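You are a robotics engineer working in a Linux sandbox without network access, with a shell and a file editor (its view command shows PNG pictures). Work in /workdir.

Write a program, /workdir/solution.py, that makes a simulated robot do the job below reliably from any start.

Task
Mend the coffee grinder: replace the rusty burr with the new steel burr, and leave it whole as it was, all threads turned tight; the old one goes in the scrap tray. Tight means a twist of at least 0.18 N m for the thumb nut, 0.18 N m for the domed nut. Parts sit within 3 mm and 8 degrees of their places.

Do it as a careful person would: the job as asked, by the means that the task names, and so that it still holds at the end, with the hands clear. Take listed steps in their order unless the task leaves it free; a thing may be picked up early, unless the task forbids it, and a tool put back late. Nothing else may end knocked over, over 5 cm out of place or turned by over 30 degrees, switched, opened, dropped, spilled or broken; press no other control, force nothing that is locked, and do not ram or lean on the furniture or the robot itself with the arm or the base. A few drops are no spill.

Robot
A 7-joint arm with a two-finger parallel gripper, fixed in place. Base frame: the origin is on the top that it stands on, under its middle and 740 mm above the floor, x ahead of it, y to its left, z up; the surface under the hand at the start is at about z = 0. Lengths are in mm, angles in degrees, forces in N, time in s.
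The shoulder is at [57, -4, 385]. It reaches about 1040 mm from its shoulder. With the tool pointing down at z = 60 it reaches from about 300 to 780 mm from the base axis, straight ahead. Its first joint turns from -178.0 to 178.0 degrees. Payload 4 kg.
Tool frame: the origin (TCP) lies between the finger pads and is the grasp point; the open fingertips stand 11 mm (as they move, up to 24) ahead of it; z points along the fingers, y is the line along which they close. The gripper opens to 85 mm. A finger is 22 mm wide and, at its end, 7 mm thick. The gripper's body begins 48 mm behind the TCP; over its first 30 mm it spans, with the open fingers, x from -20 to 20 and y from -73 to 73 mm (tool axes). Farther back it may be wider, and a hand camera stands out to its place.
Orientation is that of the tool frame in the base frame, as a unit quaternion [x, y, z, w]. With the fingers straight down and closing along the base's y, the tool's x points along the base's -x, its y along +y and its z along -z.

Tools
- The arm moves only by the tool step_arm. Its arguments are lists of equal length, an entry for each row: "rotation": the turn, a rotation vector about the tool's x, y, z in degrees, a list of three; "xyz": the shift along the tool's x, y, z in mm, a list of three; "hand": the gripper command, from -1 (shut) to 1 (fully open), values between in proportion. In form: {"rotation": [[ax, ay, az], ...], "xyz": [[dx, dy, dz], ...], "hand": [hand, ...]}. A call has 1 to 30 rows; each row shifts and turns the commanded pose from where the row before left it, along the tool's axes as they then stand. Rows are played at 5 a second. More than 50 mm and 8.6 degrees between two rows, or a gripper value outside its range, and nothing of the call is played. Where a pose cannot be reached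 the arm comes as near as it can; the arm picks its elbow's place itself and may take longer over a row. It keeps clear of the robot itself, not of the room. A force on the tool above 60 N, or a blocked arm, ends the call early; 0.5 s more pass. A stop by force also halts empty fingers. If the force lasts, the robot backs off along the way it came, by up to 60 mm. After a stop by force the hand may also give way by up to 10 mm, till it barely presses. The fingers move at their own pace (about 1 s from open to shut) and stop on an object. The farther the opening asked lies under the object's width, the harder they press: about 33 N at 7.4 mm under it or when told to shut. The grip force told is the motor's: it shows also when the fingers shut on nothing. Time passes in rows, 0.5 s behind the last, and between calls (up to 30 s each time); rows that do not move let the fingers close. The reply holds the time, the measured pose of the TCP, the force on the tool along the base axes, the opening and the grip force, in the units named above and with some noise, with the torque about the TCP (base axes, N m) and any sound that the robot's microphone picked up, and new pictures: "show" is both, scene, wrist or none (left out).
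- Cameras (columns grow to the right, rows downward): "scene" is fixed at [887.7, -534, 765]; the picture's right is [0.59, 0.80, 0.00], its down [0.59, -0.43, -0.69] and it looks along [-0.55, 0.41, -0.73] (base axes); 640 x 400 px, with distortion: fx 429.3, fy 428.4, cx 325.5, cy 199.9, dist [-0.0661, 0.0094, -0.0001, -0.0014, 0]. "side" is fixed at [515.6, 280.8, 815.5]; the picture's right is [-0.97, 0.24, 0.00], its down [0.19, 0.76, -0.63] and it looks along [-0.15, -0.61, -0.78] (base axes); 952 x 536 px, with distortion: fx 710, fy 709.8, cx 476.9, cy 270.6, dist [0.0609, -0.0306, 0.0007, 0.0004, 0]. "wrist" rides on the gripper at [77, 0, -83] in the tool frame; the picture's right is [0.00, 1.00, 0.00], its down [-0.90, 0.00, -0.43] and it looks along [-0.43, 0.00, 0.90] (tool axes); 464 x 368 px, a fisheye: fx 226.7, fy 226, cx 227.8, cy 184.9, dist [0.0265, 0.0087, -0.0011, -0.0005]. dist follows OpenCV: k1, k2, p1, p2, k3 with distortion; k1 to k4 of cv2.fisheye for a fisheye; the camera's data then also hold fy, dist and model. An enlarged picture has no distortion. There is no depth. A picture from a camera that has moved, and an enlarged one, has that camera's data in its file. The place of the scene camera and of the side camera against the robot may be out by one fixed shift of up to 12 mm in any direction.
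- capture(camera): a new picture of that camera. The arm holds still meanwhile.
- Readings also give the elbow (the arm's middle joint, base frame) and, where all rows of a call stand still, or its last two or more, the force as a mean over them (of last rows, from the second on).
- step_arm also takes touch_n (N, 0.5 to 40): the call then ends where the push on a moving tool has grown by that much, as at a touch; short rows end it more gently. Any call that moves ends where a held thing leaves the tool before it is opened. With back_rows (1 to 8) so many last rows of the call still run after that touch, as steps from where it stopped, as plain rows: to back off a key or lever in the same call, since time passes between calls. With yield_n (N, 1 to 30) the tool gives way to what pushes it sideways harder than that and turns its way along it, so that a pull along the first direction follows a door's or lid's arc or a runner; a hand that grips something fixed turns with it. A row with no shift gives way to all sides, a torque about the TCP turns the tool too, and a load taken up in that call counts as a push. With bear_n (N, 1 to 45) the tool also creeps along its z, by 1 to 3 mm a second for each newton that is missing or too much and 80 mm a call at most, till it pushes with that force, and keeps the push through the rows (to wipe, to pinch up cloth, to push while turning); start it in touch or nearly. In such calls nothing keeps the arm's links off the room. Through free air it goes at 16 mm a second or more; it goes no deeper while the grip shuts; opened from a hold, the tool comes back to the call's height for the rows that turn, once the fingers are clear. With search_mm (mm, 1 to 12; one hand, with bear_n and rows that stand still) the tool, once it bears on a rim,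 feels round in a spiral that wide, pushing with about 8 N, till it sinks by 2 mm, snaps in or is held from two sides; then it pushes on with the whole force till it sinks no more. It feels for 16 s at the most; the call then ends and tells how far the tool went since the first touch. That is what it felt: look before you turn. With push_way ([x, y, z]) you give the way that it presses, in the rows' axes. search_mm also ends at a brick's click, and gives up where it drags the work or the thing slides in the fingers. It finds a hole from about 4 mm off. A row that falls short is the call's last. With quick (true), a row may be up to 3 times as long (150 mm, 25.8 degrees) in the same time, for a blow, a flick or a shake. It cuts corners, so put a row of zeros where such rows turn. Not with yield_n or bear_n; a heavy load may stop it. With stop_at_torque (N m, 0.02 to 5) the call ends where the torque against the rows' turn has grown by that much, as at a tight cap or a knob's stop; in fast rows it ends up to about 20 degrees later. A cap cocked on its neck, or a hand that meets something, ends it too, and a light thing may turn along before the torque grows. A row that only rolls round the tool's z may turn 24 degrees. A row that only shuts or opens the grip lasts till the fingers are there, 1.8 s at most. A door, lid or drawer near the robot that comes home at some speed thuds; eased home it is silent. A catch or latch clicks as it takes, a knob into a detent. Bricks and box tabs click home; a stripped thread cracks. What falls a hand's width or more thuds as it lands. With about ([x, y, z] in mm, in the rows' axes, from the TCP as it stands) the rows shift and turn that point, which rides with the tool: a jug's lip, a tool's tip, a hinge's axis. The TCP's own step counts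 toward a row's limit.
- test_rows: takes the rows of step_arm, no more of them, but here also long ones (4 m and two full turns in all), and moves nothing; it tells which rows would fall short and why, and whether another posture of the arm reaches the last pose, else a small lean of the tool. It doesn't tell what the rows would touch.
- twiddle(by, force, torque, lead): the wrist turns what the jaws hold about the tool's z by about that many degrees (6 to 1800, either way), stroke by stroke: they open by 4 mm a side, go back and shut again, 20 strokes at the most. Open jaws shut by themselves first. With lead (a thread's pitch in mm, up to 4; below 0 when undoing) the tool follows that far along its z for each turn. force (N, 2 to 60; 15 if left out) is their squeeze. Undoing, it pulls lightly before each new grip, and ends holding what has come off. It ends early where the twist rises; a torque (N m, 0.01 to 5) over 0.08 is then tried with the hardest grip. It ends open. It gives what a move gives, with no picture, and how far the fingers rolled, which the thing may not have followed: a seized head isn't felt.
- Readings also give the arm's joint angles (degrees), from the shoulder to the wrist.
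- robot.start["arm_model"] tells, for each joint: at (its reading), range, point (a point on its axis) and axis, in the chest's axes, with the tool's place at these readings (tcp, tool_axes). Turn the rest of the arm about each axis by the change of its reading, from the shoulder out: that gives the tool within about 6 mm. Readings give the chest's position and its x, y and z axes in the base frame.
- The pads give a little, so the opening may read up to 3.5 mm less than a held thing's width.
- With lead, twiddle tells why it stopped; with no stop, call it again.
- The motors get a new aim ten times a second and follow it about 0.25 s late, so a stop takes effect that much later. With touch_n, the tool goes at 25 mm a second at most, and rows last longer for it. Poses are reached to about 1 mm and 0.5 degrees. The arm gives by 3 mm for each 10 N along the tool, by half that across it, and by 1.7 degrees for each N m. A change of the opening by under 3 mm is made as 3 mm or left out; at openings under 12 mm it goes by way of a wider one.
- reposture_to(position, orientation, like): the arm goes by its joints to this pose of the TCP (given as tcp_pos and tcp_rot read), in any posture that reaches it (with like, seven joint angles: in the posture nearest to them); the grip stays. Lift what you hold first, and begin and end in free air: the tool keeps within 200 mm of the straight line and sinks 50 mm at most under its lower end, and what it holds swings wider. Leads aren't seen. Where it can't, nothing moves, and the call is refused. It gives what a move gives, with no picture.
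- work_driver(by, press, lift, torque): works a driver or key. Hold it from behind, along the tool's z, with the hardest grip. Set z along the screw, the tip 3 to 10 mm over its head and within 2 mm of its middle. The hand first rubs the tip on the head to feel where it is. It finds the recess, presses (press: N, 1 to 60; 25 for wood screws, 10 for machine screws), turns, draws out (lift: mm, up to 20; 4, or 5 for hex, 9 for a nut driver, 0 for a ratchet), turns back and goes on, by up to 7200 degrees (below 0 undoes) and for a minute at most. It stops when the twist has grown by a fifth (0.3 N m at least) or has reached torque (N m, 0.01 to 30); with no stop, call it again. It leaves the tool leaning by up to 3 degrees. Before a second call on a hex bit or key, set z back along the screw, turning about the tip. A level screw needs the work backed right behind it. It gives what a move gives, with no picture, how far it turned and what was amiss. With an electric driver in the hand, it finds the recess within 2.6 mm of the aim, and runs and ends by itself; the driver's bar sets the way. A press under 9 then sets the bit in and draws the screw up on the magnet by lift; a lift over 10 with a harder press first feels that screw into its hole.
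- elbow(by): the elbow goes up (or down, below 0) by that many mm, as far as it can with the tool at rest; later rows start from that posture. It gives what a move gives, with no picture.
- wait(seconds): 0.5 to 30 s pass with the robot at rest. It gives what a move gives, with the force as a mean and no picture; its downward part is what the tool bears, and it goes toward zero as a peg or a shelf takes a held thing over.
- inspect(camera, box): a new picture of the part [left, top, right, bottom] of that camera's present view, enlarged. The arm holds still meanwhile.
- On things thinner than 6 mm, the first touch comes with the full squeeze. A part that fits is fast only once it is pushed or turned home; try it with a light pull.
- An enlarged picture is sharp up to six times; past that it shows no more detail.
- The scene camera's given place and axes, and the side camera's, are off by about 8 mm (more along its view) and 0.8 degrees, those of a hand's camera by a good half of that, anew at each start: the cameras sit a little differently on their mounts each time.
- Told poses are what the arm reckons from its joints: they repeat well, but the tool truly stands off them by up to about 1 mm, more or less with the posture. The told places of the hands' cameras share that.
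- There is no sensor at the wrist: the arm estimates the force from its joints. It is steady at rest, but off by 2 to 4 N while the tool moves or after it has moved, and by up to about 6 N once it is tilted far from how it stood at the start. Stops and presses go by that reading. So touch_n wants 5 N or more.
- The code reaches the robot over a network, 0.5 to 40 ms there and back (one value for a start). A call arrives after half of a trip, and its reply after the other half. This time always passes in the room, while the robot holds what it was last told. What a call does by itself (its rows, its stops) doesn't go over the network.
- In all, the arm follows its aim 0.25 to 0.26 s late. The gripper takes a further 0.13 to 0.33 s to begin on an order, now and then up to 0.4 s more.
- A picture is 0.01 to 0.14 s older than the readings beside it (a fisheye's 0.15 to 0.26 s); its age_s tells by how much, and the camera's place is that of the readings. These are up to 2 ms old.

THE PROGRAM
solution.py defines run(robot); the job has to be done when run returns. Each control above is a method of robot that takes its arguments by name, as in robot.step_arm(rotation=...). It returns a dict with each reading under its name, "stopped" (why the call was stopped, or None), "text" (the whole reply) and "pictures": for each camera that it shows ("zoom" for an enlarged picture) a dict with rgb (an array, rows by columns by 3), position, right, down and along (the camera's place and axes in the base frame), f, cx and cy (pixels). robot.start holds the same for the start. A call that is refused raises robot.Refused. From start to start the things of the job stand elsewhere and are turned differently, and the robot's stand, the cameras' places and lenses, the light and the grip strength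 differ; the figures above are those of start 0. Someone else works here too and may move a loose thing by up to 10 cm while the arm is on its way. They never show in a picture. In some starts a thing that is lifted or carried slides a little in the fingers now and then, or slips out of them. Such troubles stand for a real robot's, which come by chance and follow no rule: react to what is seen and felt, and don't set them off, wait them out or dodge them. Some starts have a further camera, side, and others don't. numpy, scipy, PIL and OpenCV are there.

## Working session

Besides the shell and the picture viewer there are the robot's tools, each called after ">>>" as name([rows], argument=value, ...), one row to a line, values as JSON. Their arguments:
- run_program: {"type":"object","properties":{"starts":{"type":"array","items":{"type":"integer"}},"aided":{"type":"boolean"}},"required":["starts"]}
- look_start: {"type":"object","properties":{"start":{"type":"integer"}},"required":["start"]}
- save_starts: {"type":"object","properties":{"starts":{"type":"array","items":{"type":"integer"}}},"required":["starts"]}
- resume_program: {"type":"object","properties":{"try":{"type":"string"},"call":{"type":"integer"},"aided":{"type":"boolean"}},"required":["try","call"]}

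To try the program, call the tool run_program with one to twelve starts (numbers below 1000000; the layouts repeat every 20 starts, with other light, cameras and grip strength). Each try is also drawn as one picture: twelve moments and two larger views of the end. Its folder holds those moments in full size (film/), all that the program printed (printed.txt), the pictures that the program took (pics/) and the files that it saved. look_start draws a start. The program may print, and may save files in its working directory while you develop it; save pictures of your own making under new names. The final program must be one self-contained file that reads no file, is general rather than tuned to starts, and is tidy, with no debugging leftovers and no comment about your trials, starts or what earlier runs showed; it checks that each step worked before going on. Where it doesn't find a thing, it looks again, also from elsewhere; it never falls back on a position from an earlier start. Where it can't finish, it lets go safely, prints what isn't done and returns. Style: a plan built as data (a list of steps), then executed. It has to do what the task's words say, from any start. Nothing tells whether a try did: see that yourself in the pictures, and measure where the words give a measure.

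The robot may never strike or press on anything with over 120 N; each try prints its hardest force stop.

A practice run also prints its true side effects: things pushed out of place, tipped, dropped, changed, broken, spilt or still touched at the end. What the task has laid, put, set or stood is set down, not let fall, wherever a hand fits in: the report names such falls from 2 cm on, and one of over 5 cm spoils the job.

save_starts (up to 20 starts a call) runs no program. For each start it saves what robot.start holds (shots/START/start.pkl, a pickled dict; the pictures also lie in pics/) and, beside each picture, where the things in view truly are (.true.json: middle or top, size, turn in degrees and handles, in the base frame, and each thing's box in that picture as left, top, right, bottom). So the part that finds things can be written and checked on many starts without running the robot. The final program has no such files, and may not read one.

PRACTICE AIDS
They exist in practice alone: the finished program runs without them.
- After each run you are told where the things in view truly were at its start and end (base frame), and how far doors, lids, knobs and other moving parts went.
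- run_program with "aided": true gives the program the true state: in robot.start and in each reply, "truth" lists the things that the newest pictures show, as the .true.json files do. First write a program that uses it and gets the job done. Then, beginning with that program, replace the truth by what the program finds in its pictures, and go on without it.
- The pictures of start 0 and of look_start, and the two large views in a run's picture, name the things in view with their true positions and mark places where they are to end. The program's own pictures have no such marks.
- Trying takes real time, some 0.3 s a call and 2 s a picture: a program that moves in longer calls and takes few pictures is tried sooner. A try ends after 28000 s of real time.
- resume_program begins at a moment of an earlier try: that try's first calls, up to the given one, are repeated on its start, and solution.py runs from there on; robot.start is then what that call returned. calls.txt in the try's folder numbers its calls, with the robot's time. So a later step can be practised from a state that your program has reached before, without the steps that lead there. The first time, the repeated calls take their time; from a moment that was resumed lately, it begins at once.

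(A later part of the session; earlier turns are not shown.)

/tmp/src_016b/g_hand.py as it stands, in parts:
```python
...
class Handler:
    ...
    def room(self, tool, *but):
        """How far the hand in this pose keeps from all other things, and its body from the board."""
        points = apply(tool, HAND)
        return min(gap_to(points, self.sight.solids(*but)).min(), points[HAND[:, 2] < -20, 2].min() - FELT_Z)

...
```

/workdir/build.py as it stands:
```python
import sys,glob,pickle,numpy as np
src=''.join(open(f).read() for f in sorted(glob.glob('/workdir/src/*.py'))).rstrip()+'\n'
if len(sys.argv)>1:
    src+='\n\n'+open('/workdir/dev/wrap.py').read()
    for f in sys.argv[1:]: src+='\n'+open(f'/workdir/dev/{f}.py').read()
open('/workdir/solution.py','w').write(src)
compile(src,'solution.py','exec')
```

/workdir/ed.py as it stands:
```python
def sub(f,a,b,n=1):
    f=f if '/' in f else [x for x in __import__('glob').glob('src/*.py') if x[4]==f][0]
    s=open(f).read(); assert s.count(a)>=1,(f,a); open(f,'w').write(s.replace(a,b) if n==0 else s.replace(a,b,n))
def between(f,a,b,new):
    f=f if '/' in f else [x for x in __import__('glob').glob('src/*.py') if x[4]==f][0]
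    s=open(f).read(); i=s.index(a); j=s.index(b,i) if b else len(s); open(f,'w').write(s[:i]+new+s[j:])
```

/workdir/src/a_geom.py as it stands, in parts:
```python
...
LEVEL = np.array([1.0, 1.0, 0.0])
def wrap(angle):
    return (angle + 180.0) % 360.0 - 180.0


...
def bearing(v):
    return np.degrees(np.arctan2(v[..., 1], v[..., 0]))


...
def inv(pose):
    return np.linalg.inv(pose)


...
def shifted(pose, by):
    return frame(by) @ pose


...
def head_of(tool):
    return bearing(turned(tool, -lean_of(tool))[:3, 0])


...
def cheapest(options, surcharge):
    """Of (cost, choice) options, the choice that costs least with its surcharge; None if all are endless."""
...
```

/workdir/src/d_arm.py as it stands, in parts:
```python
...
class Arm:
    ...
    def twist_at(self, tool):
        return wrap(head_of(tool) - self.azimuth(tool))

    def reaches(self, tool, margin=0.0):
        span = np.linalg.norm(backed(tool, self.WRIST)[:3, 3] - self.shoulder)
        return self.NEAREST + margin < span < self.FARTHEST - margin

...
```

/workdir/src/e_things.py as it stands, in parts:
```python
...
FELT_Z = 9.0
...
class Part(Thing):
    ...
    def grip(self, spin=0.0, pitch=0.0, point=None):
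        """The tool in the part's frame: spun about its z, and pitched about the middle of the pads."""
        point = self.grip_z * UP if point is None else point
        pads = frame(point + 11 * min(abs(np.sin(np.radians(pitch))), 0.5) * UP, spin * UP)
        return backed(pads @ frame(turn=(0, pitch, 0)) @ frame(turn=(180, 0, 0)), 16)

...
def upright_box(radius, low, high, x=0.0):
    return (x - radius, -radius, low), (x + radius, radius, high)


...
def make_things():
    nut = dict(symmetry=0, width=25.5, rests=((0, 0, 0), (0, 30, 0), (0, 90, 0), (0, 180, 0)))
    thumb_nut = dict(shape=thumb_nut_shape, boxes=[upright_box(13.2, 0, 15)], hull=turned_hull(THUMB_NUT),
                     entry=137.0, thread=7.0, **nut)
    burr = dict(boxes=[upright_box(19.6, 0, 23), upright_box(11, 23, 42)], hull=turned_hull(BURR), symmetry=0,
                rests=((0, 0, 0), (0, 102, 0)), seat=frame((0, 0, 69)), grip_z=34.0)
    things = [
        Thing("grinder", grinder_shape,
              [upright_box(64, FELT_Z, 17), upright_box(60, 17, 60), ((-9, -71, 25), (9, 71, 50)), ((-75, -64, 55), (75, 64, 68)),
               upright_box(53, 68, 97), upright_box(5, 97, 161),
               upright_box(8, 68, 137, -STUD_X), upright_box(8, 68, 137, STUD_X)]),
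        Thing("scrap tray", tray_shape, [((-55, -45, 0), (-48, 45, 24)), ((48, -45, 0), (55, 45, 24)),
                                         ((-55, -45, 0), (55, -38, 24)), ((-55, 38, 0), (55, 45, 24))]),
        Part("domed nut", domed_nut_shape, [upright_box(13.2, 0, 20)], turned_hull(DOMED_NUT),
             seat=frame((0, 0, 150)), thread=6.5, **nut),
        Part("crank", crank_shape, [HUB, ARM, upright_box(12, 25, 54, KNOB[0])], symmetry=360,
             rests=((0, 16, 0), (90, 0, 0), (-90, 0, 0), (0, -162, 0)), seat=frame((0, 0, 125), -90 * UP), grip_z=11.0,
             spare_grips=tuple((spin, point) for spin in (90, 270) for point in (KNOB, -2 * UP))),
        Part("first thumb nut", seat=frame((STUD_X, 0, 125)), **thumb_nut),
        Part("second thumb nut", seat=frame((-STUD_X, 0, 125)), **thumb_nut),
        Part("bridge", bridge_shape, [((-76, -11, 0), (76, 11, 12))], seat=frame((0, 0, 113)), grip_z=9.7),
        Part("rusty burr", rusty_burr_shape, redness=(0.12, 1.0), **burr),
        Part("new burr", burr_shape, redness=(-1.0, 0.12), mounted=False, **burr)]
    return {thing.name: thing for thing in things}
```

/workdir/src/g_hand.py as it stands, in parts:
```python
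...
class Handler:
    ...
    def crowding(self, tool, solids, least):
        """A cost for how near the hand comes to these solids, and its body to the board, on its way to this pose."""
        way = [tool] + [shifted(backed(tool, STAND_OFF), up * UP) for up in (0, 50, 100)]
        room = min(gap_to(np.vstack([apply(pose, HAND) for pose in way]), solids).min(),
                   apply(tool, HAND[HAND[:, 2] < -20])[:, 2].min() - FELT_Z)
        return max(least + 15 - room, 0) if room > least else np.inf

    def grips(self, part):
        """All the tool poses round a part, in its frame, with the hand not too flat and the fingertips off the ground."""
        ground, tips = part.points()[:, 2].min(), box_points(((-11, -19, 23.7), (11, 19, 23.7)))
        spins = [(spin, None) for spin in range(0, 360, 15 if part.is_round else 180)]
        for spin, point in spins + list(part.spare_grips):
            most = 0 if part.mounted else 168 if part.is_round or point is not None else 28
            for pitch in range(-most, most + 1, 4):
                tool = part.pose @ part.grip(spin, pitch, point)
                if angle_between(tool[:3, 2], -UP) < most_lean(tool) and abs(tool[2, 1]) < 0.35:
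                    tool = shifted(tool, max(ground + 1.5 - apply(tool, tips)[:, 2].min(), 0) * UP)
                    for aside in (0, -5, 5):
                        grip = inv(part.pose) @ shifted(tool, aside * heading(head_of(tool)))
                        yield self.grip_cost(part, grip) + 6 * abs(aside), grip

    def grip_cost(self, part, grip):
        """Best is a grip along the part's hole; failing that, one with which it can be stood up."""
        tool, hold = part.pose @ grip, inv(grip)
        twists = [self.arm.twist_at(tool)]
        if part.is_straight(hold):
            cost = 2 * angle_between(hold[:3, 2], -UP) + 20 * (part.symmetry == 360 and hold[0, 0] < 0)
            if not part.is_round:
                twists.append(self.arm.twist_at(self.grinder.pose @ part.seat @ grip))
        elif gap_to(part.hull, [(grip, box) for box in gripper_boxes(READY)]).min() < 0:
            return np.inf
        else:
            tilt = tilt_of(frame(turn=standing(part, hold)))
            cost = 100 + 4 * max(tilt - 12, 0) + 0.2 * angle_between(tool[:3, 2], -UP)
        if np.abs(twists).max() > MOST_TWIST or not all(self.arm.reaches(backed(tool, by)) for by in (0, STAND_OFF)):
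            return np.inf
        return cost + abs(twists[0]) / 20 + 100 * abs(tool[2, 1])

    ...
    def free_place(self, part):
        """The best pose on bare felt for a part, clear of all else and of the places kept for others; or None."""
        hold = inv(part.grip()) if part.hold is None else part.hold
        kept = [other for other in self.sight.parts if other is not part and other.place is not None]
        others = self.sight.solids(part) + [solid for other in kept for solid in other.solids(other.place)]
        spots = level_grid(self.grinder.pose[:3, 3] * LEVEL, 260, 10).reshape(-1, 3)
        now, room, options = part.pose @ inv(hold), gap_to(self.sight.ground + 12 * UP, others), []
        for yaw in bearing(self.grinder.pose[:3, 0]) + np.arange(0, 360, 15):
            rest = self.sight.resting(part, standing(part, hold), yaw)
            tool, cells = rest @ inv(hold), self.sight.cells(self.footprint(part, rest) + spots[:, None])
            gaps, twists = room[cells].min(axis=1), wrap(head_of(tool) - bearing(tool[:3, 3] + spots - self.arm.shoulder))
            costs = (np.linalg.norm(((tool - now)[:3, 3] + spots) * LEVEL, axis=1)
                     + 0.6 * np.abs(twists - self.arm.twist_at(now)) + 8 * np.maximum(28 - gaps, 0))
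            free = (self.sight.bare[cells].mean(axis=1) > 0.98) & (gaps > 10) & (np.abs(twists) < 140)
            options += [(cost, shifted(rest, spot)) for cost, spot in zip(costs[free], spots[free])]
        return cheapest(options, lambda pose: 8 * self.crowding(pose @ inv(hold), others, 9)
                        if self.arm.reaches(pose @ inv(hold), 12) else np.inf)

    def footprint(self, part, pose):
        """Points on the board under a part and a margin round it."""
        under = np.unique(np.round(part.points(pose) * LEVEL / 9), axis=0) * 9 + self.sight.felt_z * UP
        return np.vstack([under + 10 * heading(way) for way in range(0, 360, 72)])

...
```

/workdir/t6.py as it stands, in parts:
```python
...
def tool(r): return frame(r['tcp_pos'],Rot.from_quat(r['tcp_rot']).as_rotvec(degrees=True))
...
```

```bash
cd /workdir && cat dev/wrap.py dev/full.py dev/drop.py; cat t21.py; cat dd.py; cat lg.sh; cat tq2.py
```

```text
# ---- development logging (not in the final program)
import pickle, sys, time as _time, traceback
_LOG = open('log.txt', 'w'); _N = [0, 0]; _JOB = [None]
def log(*a):
    _LOG.write(' '.join(str(x) for x in a).replace(', ', ',') + '\n'); _LOG.flush()
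def _r(v, n=2): return np.round(np.asarray(v, float), n).tolist()
def _where():
    f = sys._getframe(2); names = []
    while f:
        n = f.f_code.co_name
        if n not in ('call', 'rows', 'move', 'run', '<module>', '_fit', 'refine', '<listcomp>', '<genexpr>', 'inner', 'execute') and f.f_globals is globals(): names.append(n)
        f = f.f_back
    return '<'.join(names[:3])
_KNOWN = ("joints allow a turn about the tool's z of", 'mean force', 'time_s', 'tcp_pos', 'tcp_rot', 'contact_force', 'torque', 'opening', 'gripper_force', 'joint angles', 'elbow', 'chest position', 'chest axes')
class Spy:
    def __init__(s, robot, start=None):
        s._robot = robot; s.start = start or robot.start; s.Refused = robot.Refused; s.truth = s.start.get('truth')
    def __getattr__(s, name):
        def inner(**kw):
            r = getattr(s._robot, name)(**kw); _N[0] += 1
            if r.get('truth'): s.truth = r['truth']
            if name not in ('inspect', 'capture') and 'tcp_pos' in r:
                T = frame(r['tcp_pos'], Rot.from_quat(r['tcp_rot']).as_rotvec(degrees=True))
                extra = [l[:200] for l in r['text'].split('\n') if l.split(':')[0] not in _KNOWN]
                opts = {k: v for k, v in kw.items() if k not in ('rotation', 'xyz', 'hand')}
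                q = r['joint angles']
                log(_N[0], f"t={r['time_s']}", _where(), name if name != 'step_arm' else f"n={len(kw['xyz'])}", opts or '', f"p={r['tcp_pos']} h={head_of(T):.1f} l={_r(lean_of(T)[:2],1)} F={r['contact_force']} T={r['torque'][2]} o={r['opening']} q={q[2]},{q[6]}", extra or '')
            return r
        return inner
_fit0 = fit
def _fit(scene, spread, reach, rounds=7):
    x, share = _fit0(scene, spread, reach, rounds)
    items = scene(x); v = items[-1][0]; _N[1] += 1
    name = items[-1][1].__name__.replace('_shape', '')
    P = items[-1][2]; extra = ''
    j = _JOB[0]
    if j is not None and 'see_held' in _where(): extra = f"hold={_r((inv(j.arm.pose) @ P)[:3, 3])}"
    log(f"   fit#{_N[1]}", _where(), name, f"v={len(items)} q={share:.2f} x={_r([a for a, b in zip(x, spread) if b > 0.002])} at={_r(P[:3, 3])} yaw={bearing(P[:3,0]):.1f} tilt={tilt_of(P):.1f}", extra)
    im = cv2.resize(v.rgb[..., ::-1].astype(np.uint8), None, fx=1.5, fy=1.5, interpolation=cv2.INTER_CUBIC)
    for vv, shape, pose in items:
        if vv is v:
            o = Outline(shape, v, pose)
            if len(o.points):
                st, pl = o.edges(3)
                for p, g in zip(o.pixels, np.max(st * (np.abs(pl) < 1.3), axis=1) > 0.12):
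                    q = ((p + 0.5) * 1.5 - 0.5) * 16
                    cv2.circle(im, (int(q[0]), int(q[1])), 22, (0, 255, 0) if g else (0, 0, 255), -1, cv2.LINE_AA, 4)
    cv2.putText(im, f"{_N[1]} {name} {share:.2f}", (5, 28), 0, 0.9, (255, 0, 255), 2)
    _FITS[_N[1]] = cv2.imencode('.jpg', im, [cv2.IMWRITE_JPEG_QUALITY, 80])[1]
    return x, share
_FITS = {}
fit = _fit
def dump(): pickle.dump(_FITS, open('fits.pkl', 'wb'))
def state(job):
    return dict(ground=None if job.sight.ground is None else job.sight.ground[0, 0].tolist(), bare=None if job.sight.bare is None else np.packbits(job.sight.bare).tobytes(), mount=job.sight.mount.tolist(), on_tool=job.sight.on_tool.tolist(), hand=job.arm.hand, things={n: {k: (v.tolist() if isinstance(v, np.ndarray) else v) for k, v in vars(t).items() if k in ('pose', 'lost', 'seat', 'mounted', 'raised', 'place', 'hold')} for n, t in job.things.items()})

def resume(robot):
    lens = dict(_LENS, rgb=np.zeros((368, 464, 3)))
    spy = Spy(robot, dict(robot.start, arm_model={'point': [[60., 0, 0]]}, pictures={'wrist': lens})); _N[0] = _CALL
    job = Job(spy); _JOB[0] = job
    job.sight.mount = np.array(_STATE['mount']); job.sight.on_tool = np.array(_STATE['on_tool']); job.arm.hand = _STATE['hand']
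    if _STATE.get('ground'):
        job.sight.ground = level_grid(np.array(_STATE['ground']) + [400, 400, 0], 400, 4)
        job.sight.bare = np.unpackbits(np.frombuffer(_STATE['bare'], np.uint8))[:201 * 201].reshape(201, 201).astype(bool)
    for n, t in _STATE['things'].items():
        for k, v in t.items(): setattr(job.things[n], k, np.array(v) if isinstance(v, list) else v)
    return job
def true(job, *names):
    job.arm.robot.capture(camera='wrist')
    return [(t['name'][:9], t.get('centre'), t.get('yaw')) for t in job.arm.robot.truth if any(n in t['name'] for n in names)]
_run = run
_Job0 = Job.__init__
def _init(self, robot):
    _Job0(self, robot); _JOB[0] = self
Job.__init__ = _init
_STATES = {}
def _logged(f):
    def g(job, *a):
        log('==', f.__name__, *[p.name for p in a], 'call', _N[0]); _STATES[_N[0]] = state(job)
        try: return f(job, *a)
        except Exception as e:
            log('!!', repr(e), ' < '.join(f'{x.name}' for x in traceback.extract_tb(e.__traceback__)[::-1])); raise
    g.__name__ = f.__name__
    return g
PLAN[:] = [(_logged(s[0]), *s[1:]) for s in PLAN]
def run(robot):
    try: _run(Spy(robot))
    except Exception:
        log(traceback.format_exc()); print(traceback.format_exc()[-600:])
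    job = _JOB[0]; _STATES[_N[0]] = state(job)
    print(_N, job.arm.reading['time_s']); pickle.dump(_STATES, open('states.pkl', 'wb')); dump()
_NAMES = {'domed nut': 'domed nut', 'crank': 'grinder crank', 'first thumb nut': 'thumb nut', 'second thumb nut': 'thumb nut', 'bridge': 'bridge bar', 'rusty burr': 'rusty burr', 'new burr': 'new steel burr'}
_DATA = []
def _truth(job):
    out = {}
    for cam in ('wrist', 'scene', 'side'):
        try: r = job.arm.robot.capture(camera=cam)
        except Exception: continue
        for t in r['truth']:
            if 'centre' in t: out[(t['name'], tuple(t['centre']))] = t
    return list(out.values())
def _mine(job, part):
    c = [t for t in _truth(job) if t['name'] == _NAMES[part.name]]
    if 'thumb' in part.name:
        other = [p for p in job.sight.parts if 'thumb' in p.name and p is not part][0]
        job.sight.follow(); o = getattr(other, 'true', None) if not other.mounted else apply(other.pose, (0, 0, 7))
        if o is not None: c = [t for t in c if np.linalg.norm(np.array(t['centre']) - o) > 9]
    return c[0] if c else None
def _pack(v):
    return dict(jpg=cv2.imencode('.png', v.rgb[..., ::-1].astype(np.uint8))[1], told=v.told, pose=v.pose, focal=v.focal, centre=v.centre, model=v.model, dist=v.dist)
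def drop(job, part, target, rng, kind):
    arm = job.arm; job.rise()
    target = arm.within_reach(job.over(target)); start = arm.pose.copy()
    part.hold = None; part.lost = True
    rows0 = arm.rows
    def rows(steps, **o):
        k = int(rng.integers(0, max(len(steps) - 1, 1))); log('DROP row', k, 'of', len(steps))
        arm.aim = reduce(np.matmul, steps, arm.aim)
        return arm.call('step_arm', rotation=[turn_of(s).tolist() for s in steps], xyz=[s[:3, 3].tolist() for s in steps], hand=[-1.0 if i < k else -0.3 for i in range(len(steps))])
    arm.rows = rows
    try: arm.move(target, arm.twist_at(target), step=25)
    finally: del arm.rows
    arm.grip(READY); arm.call('wait', seconds=2.0)
    t = _mine(job, part); g = job.grinder.pose
    rec = dict(part=part.name, kind=kind, truth=t, start=start, target=target, views=[], grinder=g.copy())
    _DATA.append(rec)
    if t is None:
        print(part.name, kind, 'not seen'); return
    c = np.array(t['centre']); part.true = c
    print(part.name[:9], kind, 'g', _r(apply(inv(g), c), 0), 'tilt', t['tilt'], 'z', t['foot_top_z'])
    half = 25 if part.is_round else 80
    try:
        for height, turn in ((290, 0), (0, 0), (0, 100)):
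            az = arm.azimuth(frame(c)) + turn
            job.travel(pointing(c * [1, 1, 0] - (40 if height else 0) * heading(az), az), height)
            for pts in (None, box_points((c - half, c + half))):
                if pts is None and not height: continue
                v = job.sight.shoot(pts); rec['views'].append(dict(_pack(v), tool=arm.pose, opening=arm.opening))
        rec['all'] = _truth(job)
    except Trouble as e: print(e)
    if t['tilt'] == 0 and t['foot_top_z'][0] < 10 and part.is_round:
        part.pose = shifted(job.sight.resting(part), c * [1, 1, 0]); part.lost = False
    elif t['foot_top_z'][0] < 10:
        s = np.array(t['size']).max() / 2
        job.things[f'junk{len(_DATA)}'] = Thing('junk', None, [upright_box(min(s, 40), 0, 40)], pose=frame(c * [1, 1, 0]))
        if not part.is_round and t['tilt'] < 20:
            try: job.find(part); del job.things[f'junk{len(_DATA)}']
            except Trouble as e: print(e)
def run(robot):
    job = Job(Spy(robot)); _JOB[0] = job
    rng = np.random.default_rng(int(abs(robot.start['pictures']['wrist']['f']) * 1000) % 100000)
    try:
        job.attempt(Job.survey)
        for name in ('domed nut', 'crank', 'first thumb nut', 'second thumb nut', 'bridge', 'rusty burr'):
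            part = job.things[name]
            def off(job, part):
                job.recover_fallen(part)
                if part.mounted: job.lift_off(part)
                elif job.held is not part: job.pick(part)
                job.rise()
                pose = job.free_place(part) if name != 'rusty burr' else job.place_in_tray(part)
                part.place = None
                drop(job, part, pose @ inv(part.hold), rng, 'off')
            job.attempt(off, part)
        for name in ('new burr', 'bridge', 'first thumb nut', 'second thumb nut', 'crank', 'domed nut', 'new burr', 'first thumb nut', 'domed nut'):
            part = job.things[name]
            if part.lost or part.mounted: continue
            try:
                job.recover(); job.pick(part)
                far = job.free_place(part)
                tool = job.tool_over_seat(part, 40, job.choose_head(part))
                tool = shifted(tool, (job.arm.pose - tool)[:3, 3] * [1, 1, 0] * 0.45)
                drop(job, part, tool, rng, 'on')
            except Trouble as e: print(e)
    except Exception:
        log(traceback.format_exc()); print(traceback.format_exc()[-600:])
    pickle.dump(_DATA, open('drops.pkl', 'wb')); dump()
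from dd import *
import time,sys
from multiprocessing import Pool
D=load_drops(); cv2.setNumThreads(1)
def one(i):
    r=D[i]; V={}
    for k in (1,2,3):
        S,th,c=sight_for(r,k); V[k]=S.masked(r['v'][k],th)
    pose,share=S.examine(th,c*LEVEL+[5,-4,0],list(V.values()))
    out=f"{i} {r['part'][:6]} T{r['truth']['tilt']} "
    if pose is None: return out+'unseen'
    H=Handler.__new__(Handler); H.sight=S; H.grinder=S.grinder; H.arm=Arm.__new__(Arm); H.arm.shoulder=np.array([60.,0,385])
    th.pose=pose; th.mounted=False; t=time.time()
    S.ground=level_grid(S.grinder.pose[:3,3]+9*UP,400,4); L=apply(inv(S.grinder.pose),S.ground); S.bare=(abs(L[...,0])<230)&(abs(L[...,1])<150)
    for n in range(4):
        try: g=H.choose_grip(th)
        except Trouble as e: return out+'no grip'
        tool=th.pose@g; th.hold=inv(g)
        out+=f"[pick lean {angle_between(tool[:3,2],-UP)*np.sign(tool[2,0]):.0f} tw {H.arm.twist_at(tool):.0f}"
        if th.is_straight(th.hold): return out+f' p{angle_between(th.hold[:3,2],-UP):.0f} OK] {time.time()-t:.0f}s'
        P=H.free_place(th)
        if P is None: return out+' no place'
        tool=P@g; out+=f" put {angle_between(tool[:3,2],-UP)*np.sign(tool[2,0]):.0f} tw {H.arm.twist_at(tool):.0f} tilt {tilt_of(P):.0f} tip {apply(tool,box_points(((-11,-19,23.7),(11,19,23.7))))[:,2].min()-9:.0f}] "
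        th.hold=None
        cand=[w for rest in th.rests if rest!=(0,30,0) for w in [S.resting(th,rest,y) for y in range(0,360,5)]]
        key=(lambda w:angle_between(w[:3,2],P[:3,2])) if th.is_round else (lambda w:np.linalg.norm(turn_of(inv(w)@P)))
        th.pose=shifted(min(cand,key=key),middle(th.points(P))*LEVEL)
    return out
ids=[i for i,r in enumerate(D) if r['truth']['centre'][2]<40 and i not in (55,15,64,4) and (r['truth']['tilt']>0 or i in (3,7,18,16,5))]
print('\n'.join(Pool(2).map(one,ids,1)))
from devv import *
import pickle
def load_drops():
    out=[]
    for s in range(10):
        try: D=pickle.load(open(f'runs/017_start{s}/drops.pkl','rb'))
        except Exception as e: print(s,e); continue
        for r in D:
            if r['truth'] is None or not r['views']: continue
            r['start_no']=s; vs=[]
            for d in r['views']:
                v=View.__new__(View); v.rgb=cv2.imdecode(d['jpg'],1)[...,::-1].astype(np.float32)
                for k in ('told','pose','focal','centre','model','dist'): setattr(v,k,d[k])
                v.blocks=[]; v.tool=d['tool']; v.opening=d['opening']; vs.append(v)
            r['v']=vs; out.append(r)
    return out
NAMES={'domed nut':'domed nut','grinder crank':'crank','thumb nut':'first thumb nut','bridge bar':'bridge','rusty burr':'rusty burr','new steel burr':'new burr'}
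class FakeArm: pass
def sight_for(r,k):
    v=r['v'][k]; S=Sight.__new__(Sight); T=make_things(); S.things=T; S.grinder=T['grinder']; S.grinder.pose=r['grinder']
    S.arm=FakeArm(); S.arm.pose=v.tool; S.arm.opening=v.opening; S.parts=[]
    c=np.array(r['truth']['centre'])
    for i,t in enumerate(r.get('all',[])):
        p=np.array(t['centre'])
        if t['name']=='scrap tray': T['scrap tray'].pose=frame(p*LEVEL+9*UP,t['yaw']*UP)
        elif t['name'] in NAMES and np.linalg.norm(p-c)>3:
            s=np.array(t['size'])/2
            if 20<t['tilt']<160 and s.max()<30: s=s*0+s.max()
            T[f'j{i}']=Thing('j',None,[(-s,s)],pose=frame(p,t['yaw']*UP))
    S.shoot=lambda pts=None:v
    return S,T[r['part']],c
#!/bin/bash
# lg.sh run start 'from' 'to' [width]
sed -n "/$3/,/$4/p" runs/$1_start$2/log.txt | grep -v "rest<shoot" | sed -E 's/"?stopped in row ([0-9]+): the force on the tool changed.*/TOUCH \1/; s/<g / /; s/ v=1//; s/ tilt=0.0//; s/ q=[-0-9.]+,[-0-9.]+ ?/ /' | cut -c1-${5:-215}
import sys,re
run=sys.argv[1]; last=int(sys.argv[2])
for a in sys.argv[3:]:
    s,*ws=a.split(':')
    L=open(f'runs/{run}_start{s}/log.txt').read()
    for sec in L.split('== ')[1:]:
        if not (sec.startswith('put_on') and 'nut' in sec[:30]) or (ws and sec[7] not in ws[0]): continue
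        out=[]
        for l in sec.split('\n'):
            if 'see_mounted<round_nut<screw_tight' in l: out.append('|')
            elif 'screw_tight' in l and ' T=' in l and 'round_nut' not in l:
                T=float(re.search(r' T=(\S+)',l)[1]); o=float(re.search(r' o=(\S+)',l)[1])
                if 'roll<screw' in l: out.append(f'{T*100:.0f}'+{24.8:'',24.7:'',24.9:''}.get(o,f'/{(o-24.8)*10:.0f}'))
                elif 'grip<grip_and' in l: out.append(f'G{T*100:.0f}/{(o-24.8)*10:.0f}')
                elif 'rest<release' in l and o>30: out.append(f'R{T*100:.0f}')
        print(s,sec[7:13],' '.join(out[-last:]))
```

```bash
cd /workdir && cat > /tmp/e1.py <<'EOF'
from ed import *
sub('g',"yield self.grip_cost(part, grip) + 6 * abs(aside), grip","yield self.grip_cost(part, part.pose, grip) + 6 * abs(aside), grip")
sub('g','''    def grip_cost(self, part, grip):''','''    def grip_cost(self, part, pose, grip):''')
sub('g',"tool, hold = part.pose @ grip, inv(grip)","tool, hold = pose @ grip, inv(grip)")
between('g',"            gaps, twists = room[cells]","    def footprint",'''            gaps = room[cells].min(axis=1)
            twists = wrap(head_of(tool) - bearing(tool[:3, 3] + spots - self.arm.shoulder))
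            costs = (np.linalg.norm(((tool - now)[:3, 3] + spots) * LEVEL, axis=1)
                     + 0.6 * np.abs(twists - self.arm.twist_at(now)) + 8 * np.maximum(28 - gaps, 0))
            free = (self.sight.bare[cells].mean(axis=1) > 0.98) & (gaps > 10) & (np.abs(twists) < 140)
            options += [(cost, shifted(rest, spot)) for cost, spot in zip(costs[free], spots[free])]

        def awkwardness(pose):
            retake = part.is_round or min(self.grip_cost(part, pose, part.grip(spin)) for spin in (0, 180)) < np.inf
            if retake and self.arm.reaches(pose @ inv(hold), 12):
                return 8 * self.crowding(pose @ inv(hold), others, 9)
            return np.inf

        return cheapest(options, awkwardness)

''')
sub('e','''              [upright_box(64, FELT_Z, 17), upright_box(60, 17, 60), ((-9, -71, 25), (9, 71, 50)), ((-75, -64, 55), (75, 64, 68)),
               upright_box(53, 68, 97), upright_box(5, 97, 161),''','''              [upright_box(64, FELT_Z, 17), upright_box(60, 17, 60), ((-9, -71, 25), (9, 71, 50)),
               ((-75, -64, 55), (75, 64, 68)), upright_box(53, 68, 97), upright_box(5, 97, 161),''')
EOF
PYTHONPATH=/workdir python3 /tmp/e1.py && python3 build.py full && awk 'length>120{print FILENAME": "FNR": "length}' src/*.py; cp -r src src_018.bak
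```

```text
src/f_sight.py: 183: 121
src/g_hand.py: 104: 122
```

>>> run_program(starts=[32,33,34,35])

```text
start 32: the program ran to its end; ended at 1526 s after 1188 calls; force stops 0; side effects: none; picture: runs/018_start32/film.png
truly, at the start (base frame, mm): new steel burr middle [456.0, 379.0, 30.0], turned 175.0 degrees; bridge bar middle [345.0, 480.0, 119.0], turned 90.0 degrees; grinder crank middle [382.0, 480.0, 150.0], turned 90.0 degrees; thumb nut middle [345.0, 418.0, 132.0], turned 90.0 degrees; thumb nut middle [345.0, 542.0, 132.0], turned 90.0 degrees; domed nut middle [345.0, 480.0, 160.0], turned 90.0 degrees; rusty burr middle [345.0, 480.0, 90.0], turned 90.0 degrees; mend scrap top [325.0, 652.0, 13.0], turned 86.0 degrees; blue coffee grinder middle [345.0, 480.0, 85.0], turned 90.0 degrees
truly, at the end (base frame, mm): new steel burr middle [350.0, 480.0, 90.0], turned -164.0 degrees; bridge bar middle [349.0, 480.0, 119.0], turned 91.0 degrees; grinder crank middle [386.0, 480.0, 150.0], turned 91.0 degrees; thumb nut middle [350.0, 417.0, 132.0], turned -38.0 degrees; thumb nut middle [349.0, 541.0, 132.0], turned -14.0 degrees; domed nut middle [350.0, 479.0, 160.0], turned 42.0 degrees; rusty burr middle [326.0, 654.0, 34.0], turned 109.0 degrees; mend scrap top [326.0, 653.0, 13.0], turned 86.0 degrees; blue coffee grinder middle [350.0, 479.0, 85.0], turned 91.0 degrees; grey project board middle [366.0, 481.0, 5.0], turned 90.0 degrees; scrap tray middle [326.0, 653.0, 21.0], turned 86.0 degrees
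The grinder is mended.
[1188, 356] 1525.8

start 33: the program ran to its end; ended at 1471 s after 1218 calls; force stops 0; side effects: none; picture: runs/018_start33/film.png
truly, at the start (base frame, mm): new steel burr middle [349.0, -162.0, 30.0], turned 173.0 degrees; bridge bar middle [380.0, -45.0, 119.0], turned 0.0 degrees; grinder crank middle [380.0, -82.0, 150.0], turned 0.0 degrees; thumb nut middle [318.0, -45.0, 132.0], turned 0.0 degrees; thumb nut middle [442.0, -45.0, 132.0], turned 0.0 degrees; domed nut middle [380.0, -45.0, 160.0], turned 0.0 degrees; rusty burr middle [380.0, -45.0, 90.0], turned 0.0 degrees; mend scrap top [552.0, -25.0, 13.0], turned -4.0 degrees; scrap tray middle [552.0, -25.0, 21.0], turned -4.0 degrees
truly, at the end (base frame, mm): new steel burr middle [377.0, -36.0, 90.0], turned -175.0 degrees; bridge bar middle [377.0, -35.0, 119.0], turned -2.0 degrees; grinder crank middle [376.0, -72.0, 150.0], turned -2.0 degrees; thumb nut middle [315.0, -34.0, 132.0], turned 88.0 degrees; thumb nut middle [439.0, -37.0, 132.0], turned -135.0 degrees; domed nut middle [377.0, -36.0, 160.0], turned -119.0 degrees; rusty burr middle [554.0, -23.0, 34.0], turned -4.0 degrees; mend scrap top [553.0, -23.0, 13.0], turned -4.0 degrees; blue coffee grinder middle [377.0, -36.0, 85.0], turned -2.0 degrees; grey project board middle [381.0, -63.0, 5.0], turned 0.0 degrees; scrap tray middle [553.0, -23.0, 21.0], turned -4.0 degrees
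The grinder is mended.
[1218, 382] 1471.1

start 34: the program ran to its end; ended at 928 s after 767 calls; force stops 0; side effects: none; picture: runs/018_start34/film.png
truly, at the start (base frame, mm): new steel burr middle [498.0, -182.0, 30.0], turned 51.0 degrees; bridge bar middle [583.0, 25.0, 119.0], turned 45.0 degrees; grinder crank middle [609.0, -1.0, 150.0], turned 45.0 degrees; thumb nut middle [540.0, -19.0, 132.0], turned 45.0 degrees; thumb nut middle [627.0, 69.0, 132.0], turned 45.0 degrees; domed nut middle [583.0, 25.0, 160.0], turned 45.0 degrees; rusty burr middle [583.0, 25.0, 90.0], turned 45.0 degrees; mend scrap top [691.0, 161.0, 13.0], turned 41.0 degrees
truly, at the end (base frame, mm): new steel burr middle [498.0, -183.0, 30.0], turned 51.0 degrees; bridge bar middle [754.0, 34.0, 15.0], turned 46.0 degrees; grinder crank middle [564.0, -154.0, 26.0], turned 0.0 degrees; thumb nut middle [433.0, -7.0, 17.0], turned -79.0 degrees; thumb nut middle [690.0, -85.0, 17.0], turned -37.0 degrees; domed nut middle [472.0, -74.0, 19.0], turned -90.0 degrees; rusty burr middle [601.0, 40.0, 109.0], turned 25.0 degrees; mend scrap top [691.0, 160.0, 13.0], turned 41.0 degrees; blue coffee grinder middle [583.0, 23.0, 85.0], turned 46.0 degrees; grey project board middle [598.0, 10.0, 5.0], turned 45.0 degrees; scrap tray middle [691.0, 160.0, 21.0], turned 41.0 degrees
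Trouble: the rusty burr slipped out of the fingers.
Trouble: the rusty burr is nowhere to be seen.
Trouble: the rusty burr is nowhere to be seen.
Trouble: the rusty burr is nowhere to be seen.
Trouble: the rusty burr is nowhere to be seen.
Trouble: the rusty burr is nowhere to be seen.
Not done: scrap rusty burr; put on new burr; put on bridge; put on first thumb nut; put on second thumb nut; put on crank; put on domed nut; check scrapped rusty burr; check seated first thumb nut second thumb nut crank domed nut; hands clear.
[767, 1337] 927.6

start 35: the program ran to its end; ended at 1446 s after 1169 calls; force stops 0; side effects: none; picture: runs/018_start35/film.png
truly, at the start (base frame, mm): new steel burr middle [576.0, -87.0, 30.0], turned -175.0 degrees; bridge bar middle [654.0, 25.0, 119.0], turned 45.0 degrees; grinder crank middle [680.0, -1.0, 150.0], turned 45.0 degrees; thumb nut middle [610.0, -19.0, 132.0], turned 45.0 degrees; thumb nut middle [698.0, 69.0, 132.0], turned 45.0 degrees; domed nut middle [654.0, 25.0, 160.0], turned 45.0 degrees; rusty burr middle [654.0, 25.0, 90.0], turned 45.0 degrees; mend scrap top [761.0, 161.0, 13.0], turned 41.0 degrees; blue coffee grinder middle [654.0, 25.0, 85.0], turned 45.0 degrees; grey project board middle [668.0, 11.0, 5.0], turned 45.0 degrees; scrap tray middle [761.0, 161.0, 21.0], turned 41.0 degrees
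truly, at the end (base frame, mm): new steel burr middle [657.0, 25.0, 90.0], turned -169.0 degrees; bridge bar middle [658.0, 25.0, 119.0], turned 45.0 degrees; grinder crank middle [683.0, 0.0, 150.0], turned 45.0 degrees; thumb nut middle [613.0, -19.0, 132.0], turned -98.0 degrees; thumb nut middle [701.0, 69.0, 132.0], turned -21.0 degrees; domed nut middle [657.0, 25.0, 160.0], turned -120.0 degrees; rusty burr middle [753.0, 151.0, 34.0], turned 60.0 degrees; mend scrap top [764.0, 161.0, 13.0], turned 41.0 degrees; blue coffee grinder middle [657.0, 25.0, 85.0], turned 45.0 degrees; grey project board middle [670.0, 11.0, 5.0], turned 45.0 degrees; scrap tray middle [764.0, 161.0, 21.0], turned 41.0 degrees
The grinder is mended.
[1169, 282] 1445.6
```

```bash
cd /workdir && python3 tq2.py 018 30 32 33 35; ./lg.sh 018 34 "== scrap" "!!" 170 | head -40; ls runs/018_start34 runs/018_start34/film
```

```text
32 first  | G8/12 -5/12 | G0/0 12 | G-4/8 -14/8 | G-10/12 -3/12 | G1/0 -9 | G0/8 5/8 | G-2/12 17/8 | G8/8
32 second | G-9/8 2/8 | G-2/12 -5/8 | G2/0 -1 | G1/8 -7/8 | G12/12 -2/8 | G-6/0 4 | G0/8 | G10/12
32 domed  | G9/4 9/4 | G1/8 -12/8 | G7/12 9/12 | G15/4 -7 | G1/8 -14/8 | G2/12 9/12 | G9/8 | G5/0
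33 first  | G-3/5 1/2 | G-6/11 8/8 | G10/8 8/8 | G3/2 9/2 | G1/8 13/8 | G-7/11 -1/11 | G12/2 3/2 | G8/2
33 second | G-8/2 -8/2 | G-3/8 -1/8 | G1/11 0/11 | G6/2 -4/2 | G8/8 -1/8 | G-6/11 3/11 | G-1/8 | G8/2
33 domed  | G-3/11 7/11 | G1/5 14/2 | G7/8 8/2 | G-13/11 8/11 | G-1/8 3/8 | G-1/2 -5/2 | G-7/8 | G-4/11
35 first  | G8/13 6/13 | G-3/9 -7/6 | G13/9 13/2 | G-5/9 7/9 | G4/13 -1/9 | G2/2 0/2 | G-8/2 | G-5/9
35 second | G-8/9 -6/2 | G-7/13 8/9 | G-2/9 6/9 | G-6/2 10/2 | G2/9 8/9 | G-7/13 -6/9 | G-9/2 | G2/9
35 domed  | G-5/6 -5/6 | G-8/9 -7/2 | G-3/13 -7/9 | G-2/9 0/9 | G-8/2 -4/2 | G-2/9 -4/9 | G-4/13 | G-13/9
== scrap rusty burr call 451
452 t=669.5 go<rise<travel n=5  p=[753.2,32.4,204.8] h=45.9 l=[0.5,-0.0] F=[1.2,-1.5,-1.4] T=-0.03 o=37.5 
453 t=671.4 go<travel<reach_mounted n=6  p=[582.9,21.8,203.9] h=1.1 l=[0.2,-0.2] F=[1.6,-0.7,0.5] T=0.0 o=37.5 
454 t=672.3 grip<reach_mounted<lift_off n=2  p=[583.1,21.6,203.9] h=1.1 l=[0.2,-0.2] F=[1.3,-0.6,0.7] T=0.03 o=37.5 
   fit#125 see_grinder<locate_grinder<reach_mounted grinder q=0.97 x=[0.51,-0.21,0.43,0.01] at=[583.48,23.05,0.5] yaw=46.0 
457 t=674.4 go<reach_mounted<lift_off n=2  p=[583.6,22.7,151.2] h=1.0 l=[-0.3,-0.1] F=[-0.3,-0.7,-0.4] T=0.08 o=37.5 
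   fit#126 see_grinder<reach_mounted<lift_off grinder q=0.95 x=[-0.16,0.14,-0.14,-0.01] at=[583.27,23.03,0.36] yaw=46.0 
460 t=677.3 reach_down<reach_mounted<lift_off n=7 {'touch_n': 9} p=[583.2,23.3,118.4] h=1.1 l=[-0.3,-0.1] F=[0.7,-0.7,2.1] T=0.04 o=37.5 
   fit#127 see_grinder<lift_off<scrap grinder q=0.93 x=[0.15,0.04,-0.07,0.04] at=[583.35,23.16,0.29] yaw=46.0 
463 t=680.1 grip<close_on<lift_off n=2  p=[583.3,23.2,118.9] h=1.1 l=[0.2,0.0] F=[0.7,-1.1,1.4] T=-0.11 o=21.5 
464 t=685.9 lift_off<scrap n=26 {'touch_n': 12} p=[583.2,23.0,217.7] h=1.1 l=[0.2,0.0] F=[1.8,-0.3,-1.1] T=-0.06 o=21.5 
465 t=686.6 go<rise<travel n=1  p=[583.4,23.0,231.4] h=1.1 l=[0.2,0.0] F=[1.3,-0.4,-1.7] T=-0.04 o=21.5 
466 t=687.7 go<travel<scrap n=8  p=[629.7,71.9,230.5] h=6.8 l=[-0.2,0.1] F=[0.2,-0.6,0.9] T=0.15 o=0.0 ['stopped in row 4: the held thing left the tool; the commanded pos
!! Trouble('the rusty burr slipped out of the fingers') check_hold < call < rows < move < go < travel < scrap < g
== scrap rusty burr call 467
468 t=690.4 go<travel<look_down_on n=2  p=[583.2,22.9,205.1] h=2.7 l=[0.2,0.1] F=[1.6,-0.8,-0.3] T=0.03 o=38.0 
   fit#128 see_grinder<locate_grinder<look_at_seat grinder q=0.93 x=[-0.4,0.01,0.1,-0.03] at=[583.06,22.88,0.39] yaw=46.0 
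   fit#129 see_mounted<recover_fallen<scrap rusty_burr q=0.22 x=[0.54,-1.06,-0.2] at=[583.71,21.88,69.19] yaw=46.0 
472 t=692.4 go<travel<look_down_on n=2  p=[566.5,44.1,290.0] h=5.0 l=[-0.2,-0.2] F=[0.6,0.0,0.8] T=0.01 o=38.0 
   fit#130 examine<scan<find rusty_burr q=0.23 x=[-0.59,-0.88,-0.16,0.0] at=[686.97,-75.93,9.23] yaw=0.0 
   fit#131 examine<scan<find rusty_burr q=0.27 x=[-1.18,-1.84,4.38,-5.89,1.35,-0.01] at=[686.37,-76.89,13.77] yaw=-0.1 tilt=6.0 
   fit#132 examine<scan<find rusty_burr q=0.26 x=[0.2,0.64,-1.3,1.52] at=[701.15,-93.74,27.89] yaw=-43.5 tilt=102.0 
   fit#133 examine<scan<find rusty_burr q=0.41 x=[2.06,-1.56,3.5,0.01,-10.86,-0.05] at=[700.91,-96.61,32.68] yaw=-45.0 tilt=112.9 
   fit#134 examine<scan<find rusty_burr q=0.19 x=[-0.32,-0.07,-1.31,-0.4] at=[678.24,-87.4,27.88] yaw=-150.4 tilt=102.0 
   fit#135 examine<scan<find rusty_burr q=0.21 x=[1.08,1.02,-1.42,-0.49,3.51,1.75] at=[677.58,-89.04,27.76] yaw=-151.2 tilt=98.5 
   fit#136 examine<scan<find rusty_burr q=0.18 x=[-1.39,-1.37,1.77,-0.0] at=[446.17,-2.91,11.16] yaw=-0.0 
   fit#137 examine<scan<find rusty_burr q=0.30 x=[-2.44,-2.0,1.88,-1.45,7.62,0.0] at=[445.11,-3.55,11.27] yaw=-0.1 tilt=7.8 
   fit#138 examine<scan<find rusty_burr q=0.16 x=[-2.0,0.67,0.55,-4.29] at=[436.9,1.27,29.73] yaw=10.7 tilt=102.0 
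   fit#139 examine<scan<find rusty_burr q=0.20 x=[0.67,0.58,1.3,-0.1,-3.57,0.26] at=[439.51,1.87,30.48] yaw=14.9 tilt=105.6 
   fit#140 examine<scan<find rusty_burr q=0.24 x=[-0.42,-0.14,0.67,-0.55] at=[408.3,-22.79,29.86] yaw=-150.6 tilt=102.0 
   fit#141 examine<scan<find rusty_burr q=0.31 x=[-1.14,-0.47,-1.76,0.44,7.2,-1.55] at=[408.76,-22.14,27.43] yaw=-147.5 tilt=94.8 
   fit#142 examine<scan<find rusty_burr q=0.17 x=[-1.44,1.16,-0.47,-0.0] at=[699.62,-10.39,8.92] yaw=-0.0 
   fit#143 examine<scan<find rusty_burr q=0.20 x=[1.06,-1.08,0.12,-1.35,-1.34,0.0] at=[702.12,-12.63,9.51] yaw=0.0 tilt=1.9 
   fit#144 examine<scan<find rusty_burr q=0.44 x=[1.86,0.13,-6.26,1.03] at=[721.46,-13.78,22.93] yaw=-44.0 tilt=102.0 
   fit#145 examine<scan<find rusty_burr q=0.48 x=[1.24,0.42,-0.72,-0.2,-3.97,0.63] at=[721.23,-13.13,28.47] yaw=-45.2 tilt=106.0 
   fit#146 examine<scan<find rusty_burr q=0.22 x=[-0.02,2.11,-0.96,3.59] at=[730.55,10.43,28.23] yaw=48.6 tilt=102.0 
   fit#147 examine<scan<find rusty_burr q=0.23 x=[0.01,2.18,-0.71,-0.71,4.71,2.39] at=[730.52,10.5,28.48] yaw=42.7 tilt=97.3 
   fit#148 examine<scan<find rusty_burr q=0.28 x=[0.85,-0.32,-1.98,0.01] at=[745.41,35.13,7.41] yaw=0.0 
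   fit#149 examine<scan<find rusty_burr q=0.32 x=[-0.11,0.87,-1.34,1.59,1.07,0.0] at=[744.44,36.32,8.05] yaw=0.0 tilt=1.9 
   fit#150 examine<scan<find rusty_burr q=0.42 x=[1.83,0.66,-6.61,0.94] at=[742.82,8.12,22.58] yaw=-44.1 tilt=102.0 
runs/018_start34:
calls.txt
film
film.png
fits.pkl
log.txt
pics
printed.txt
solution.py
states.pkl

runs/018_start34/film:
00_0s.png
01_45s.png
02_72s.png
03_118s.png
04_166s.png
05_216s.png
06_298s.png
07_376s.png
08_519s.png
09_717s.png
10_795s.png
11_928s.png
```

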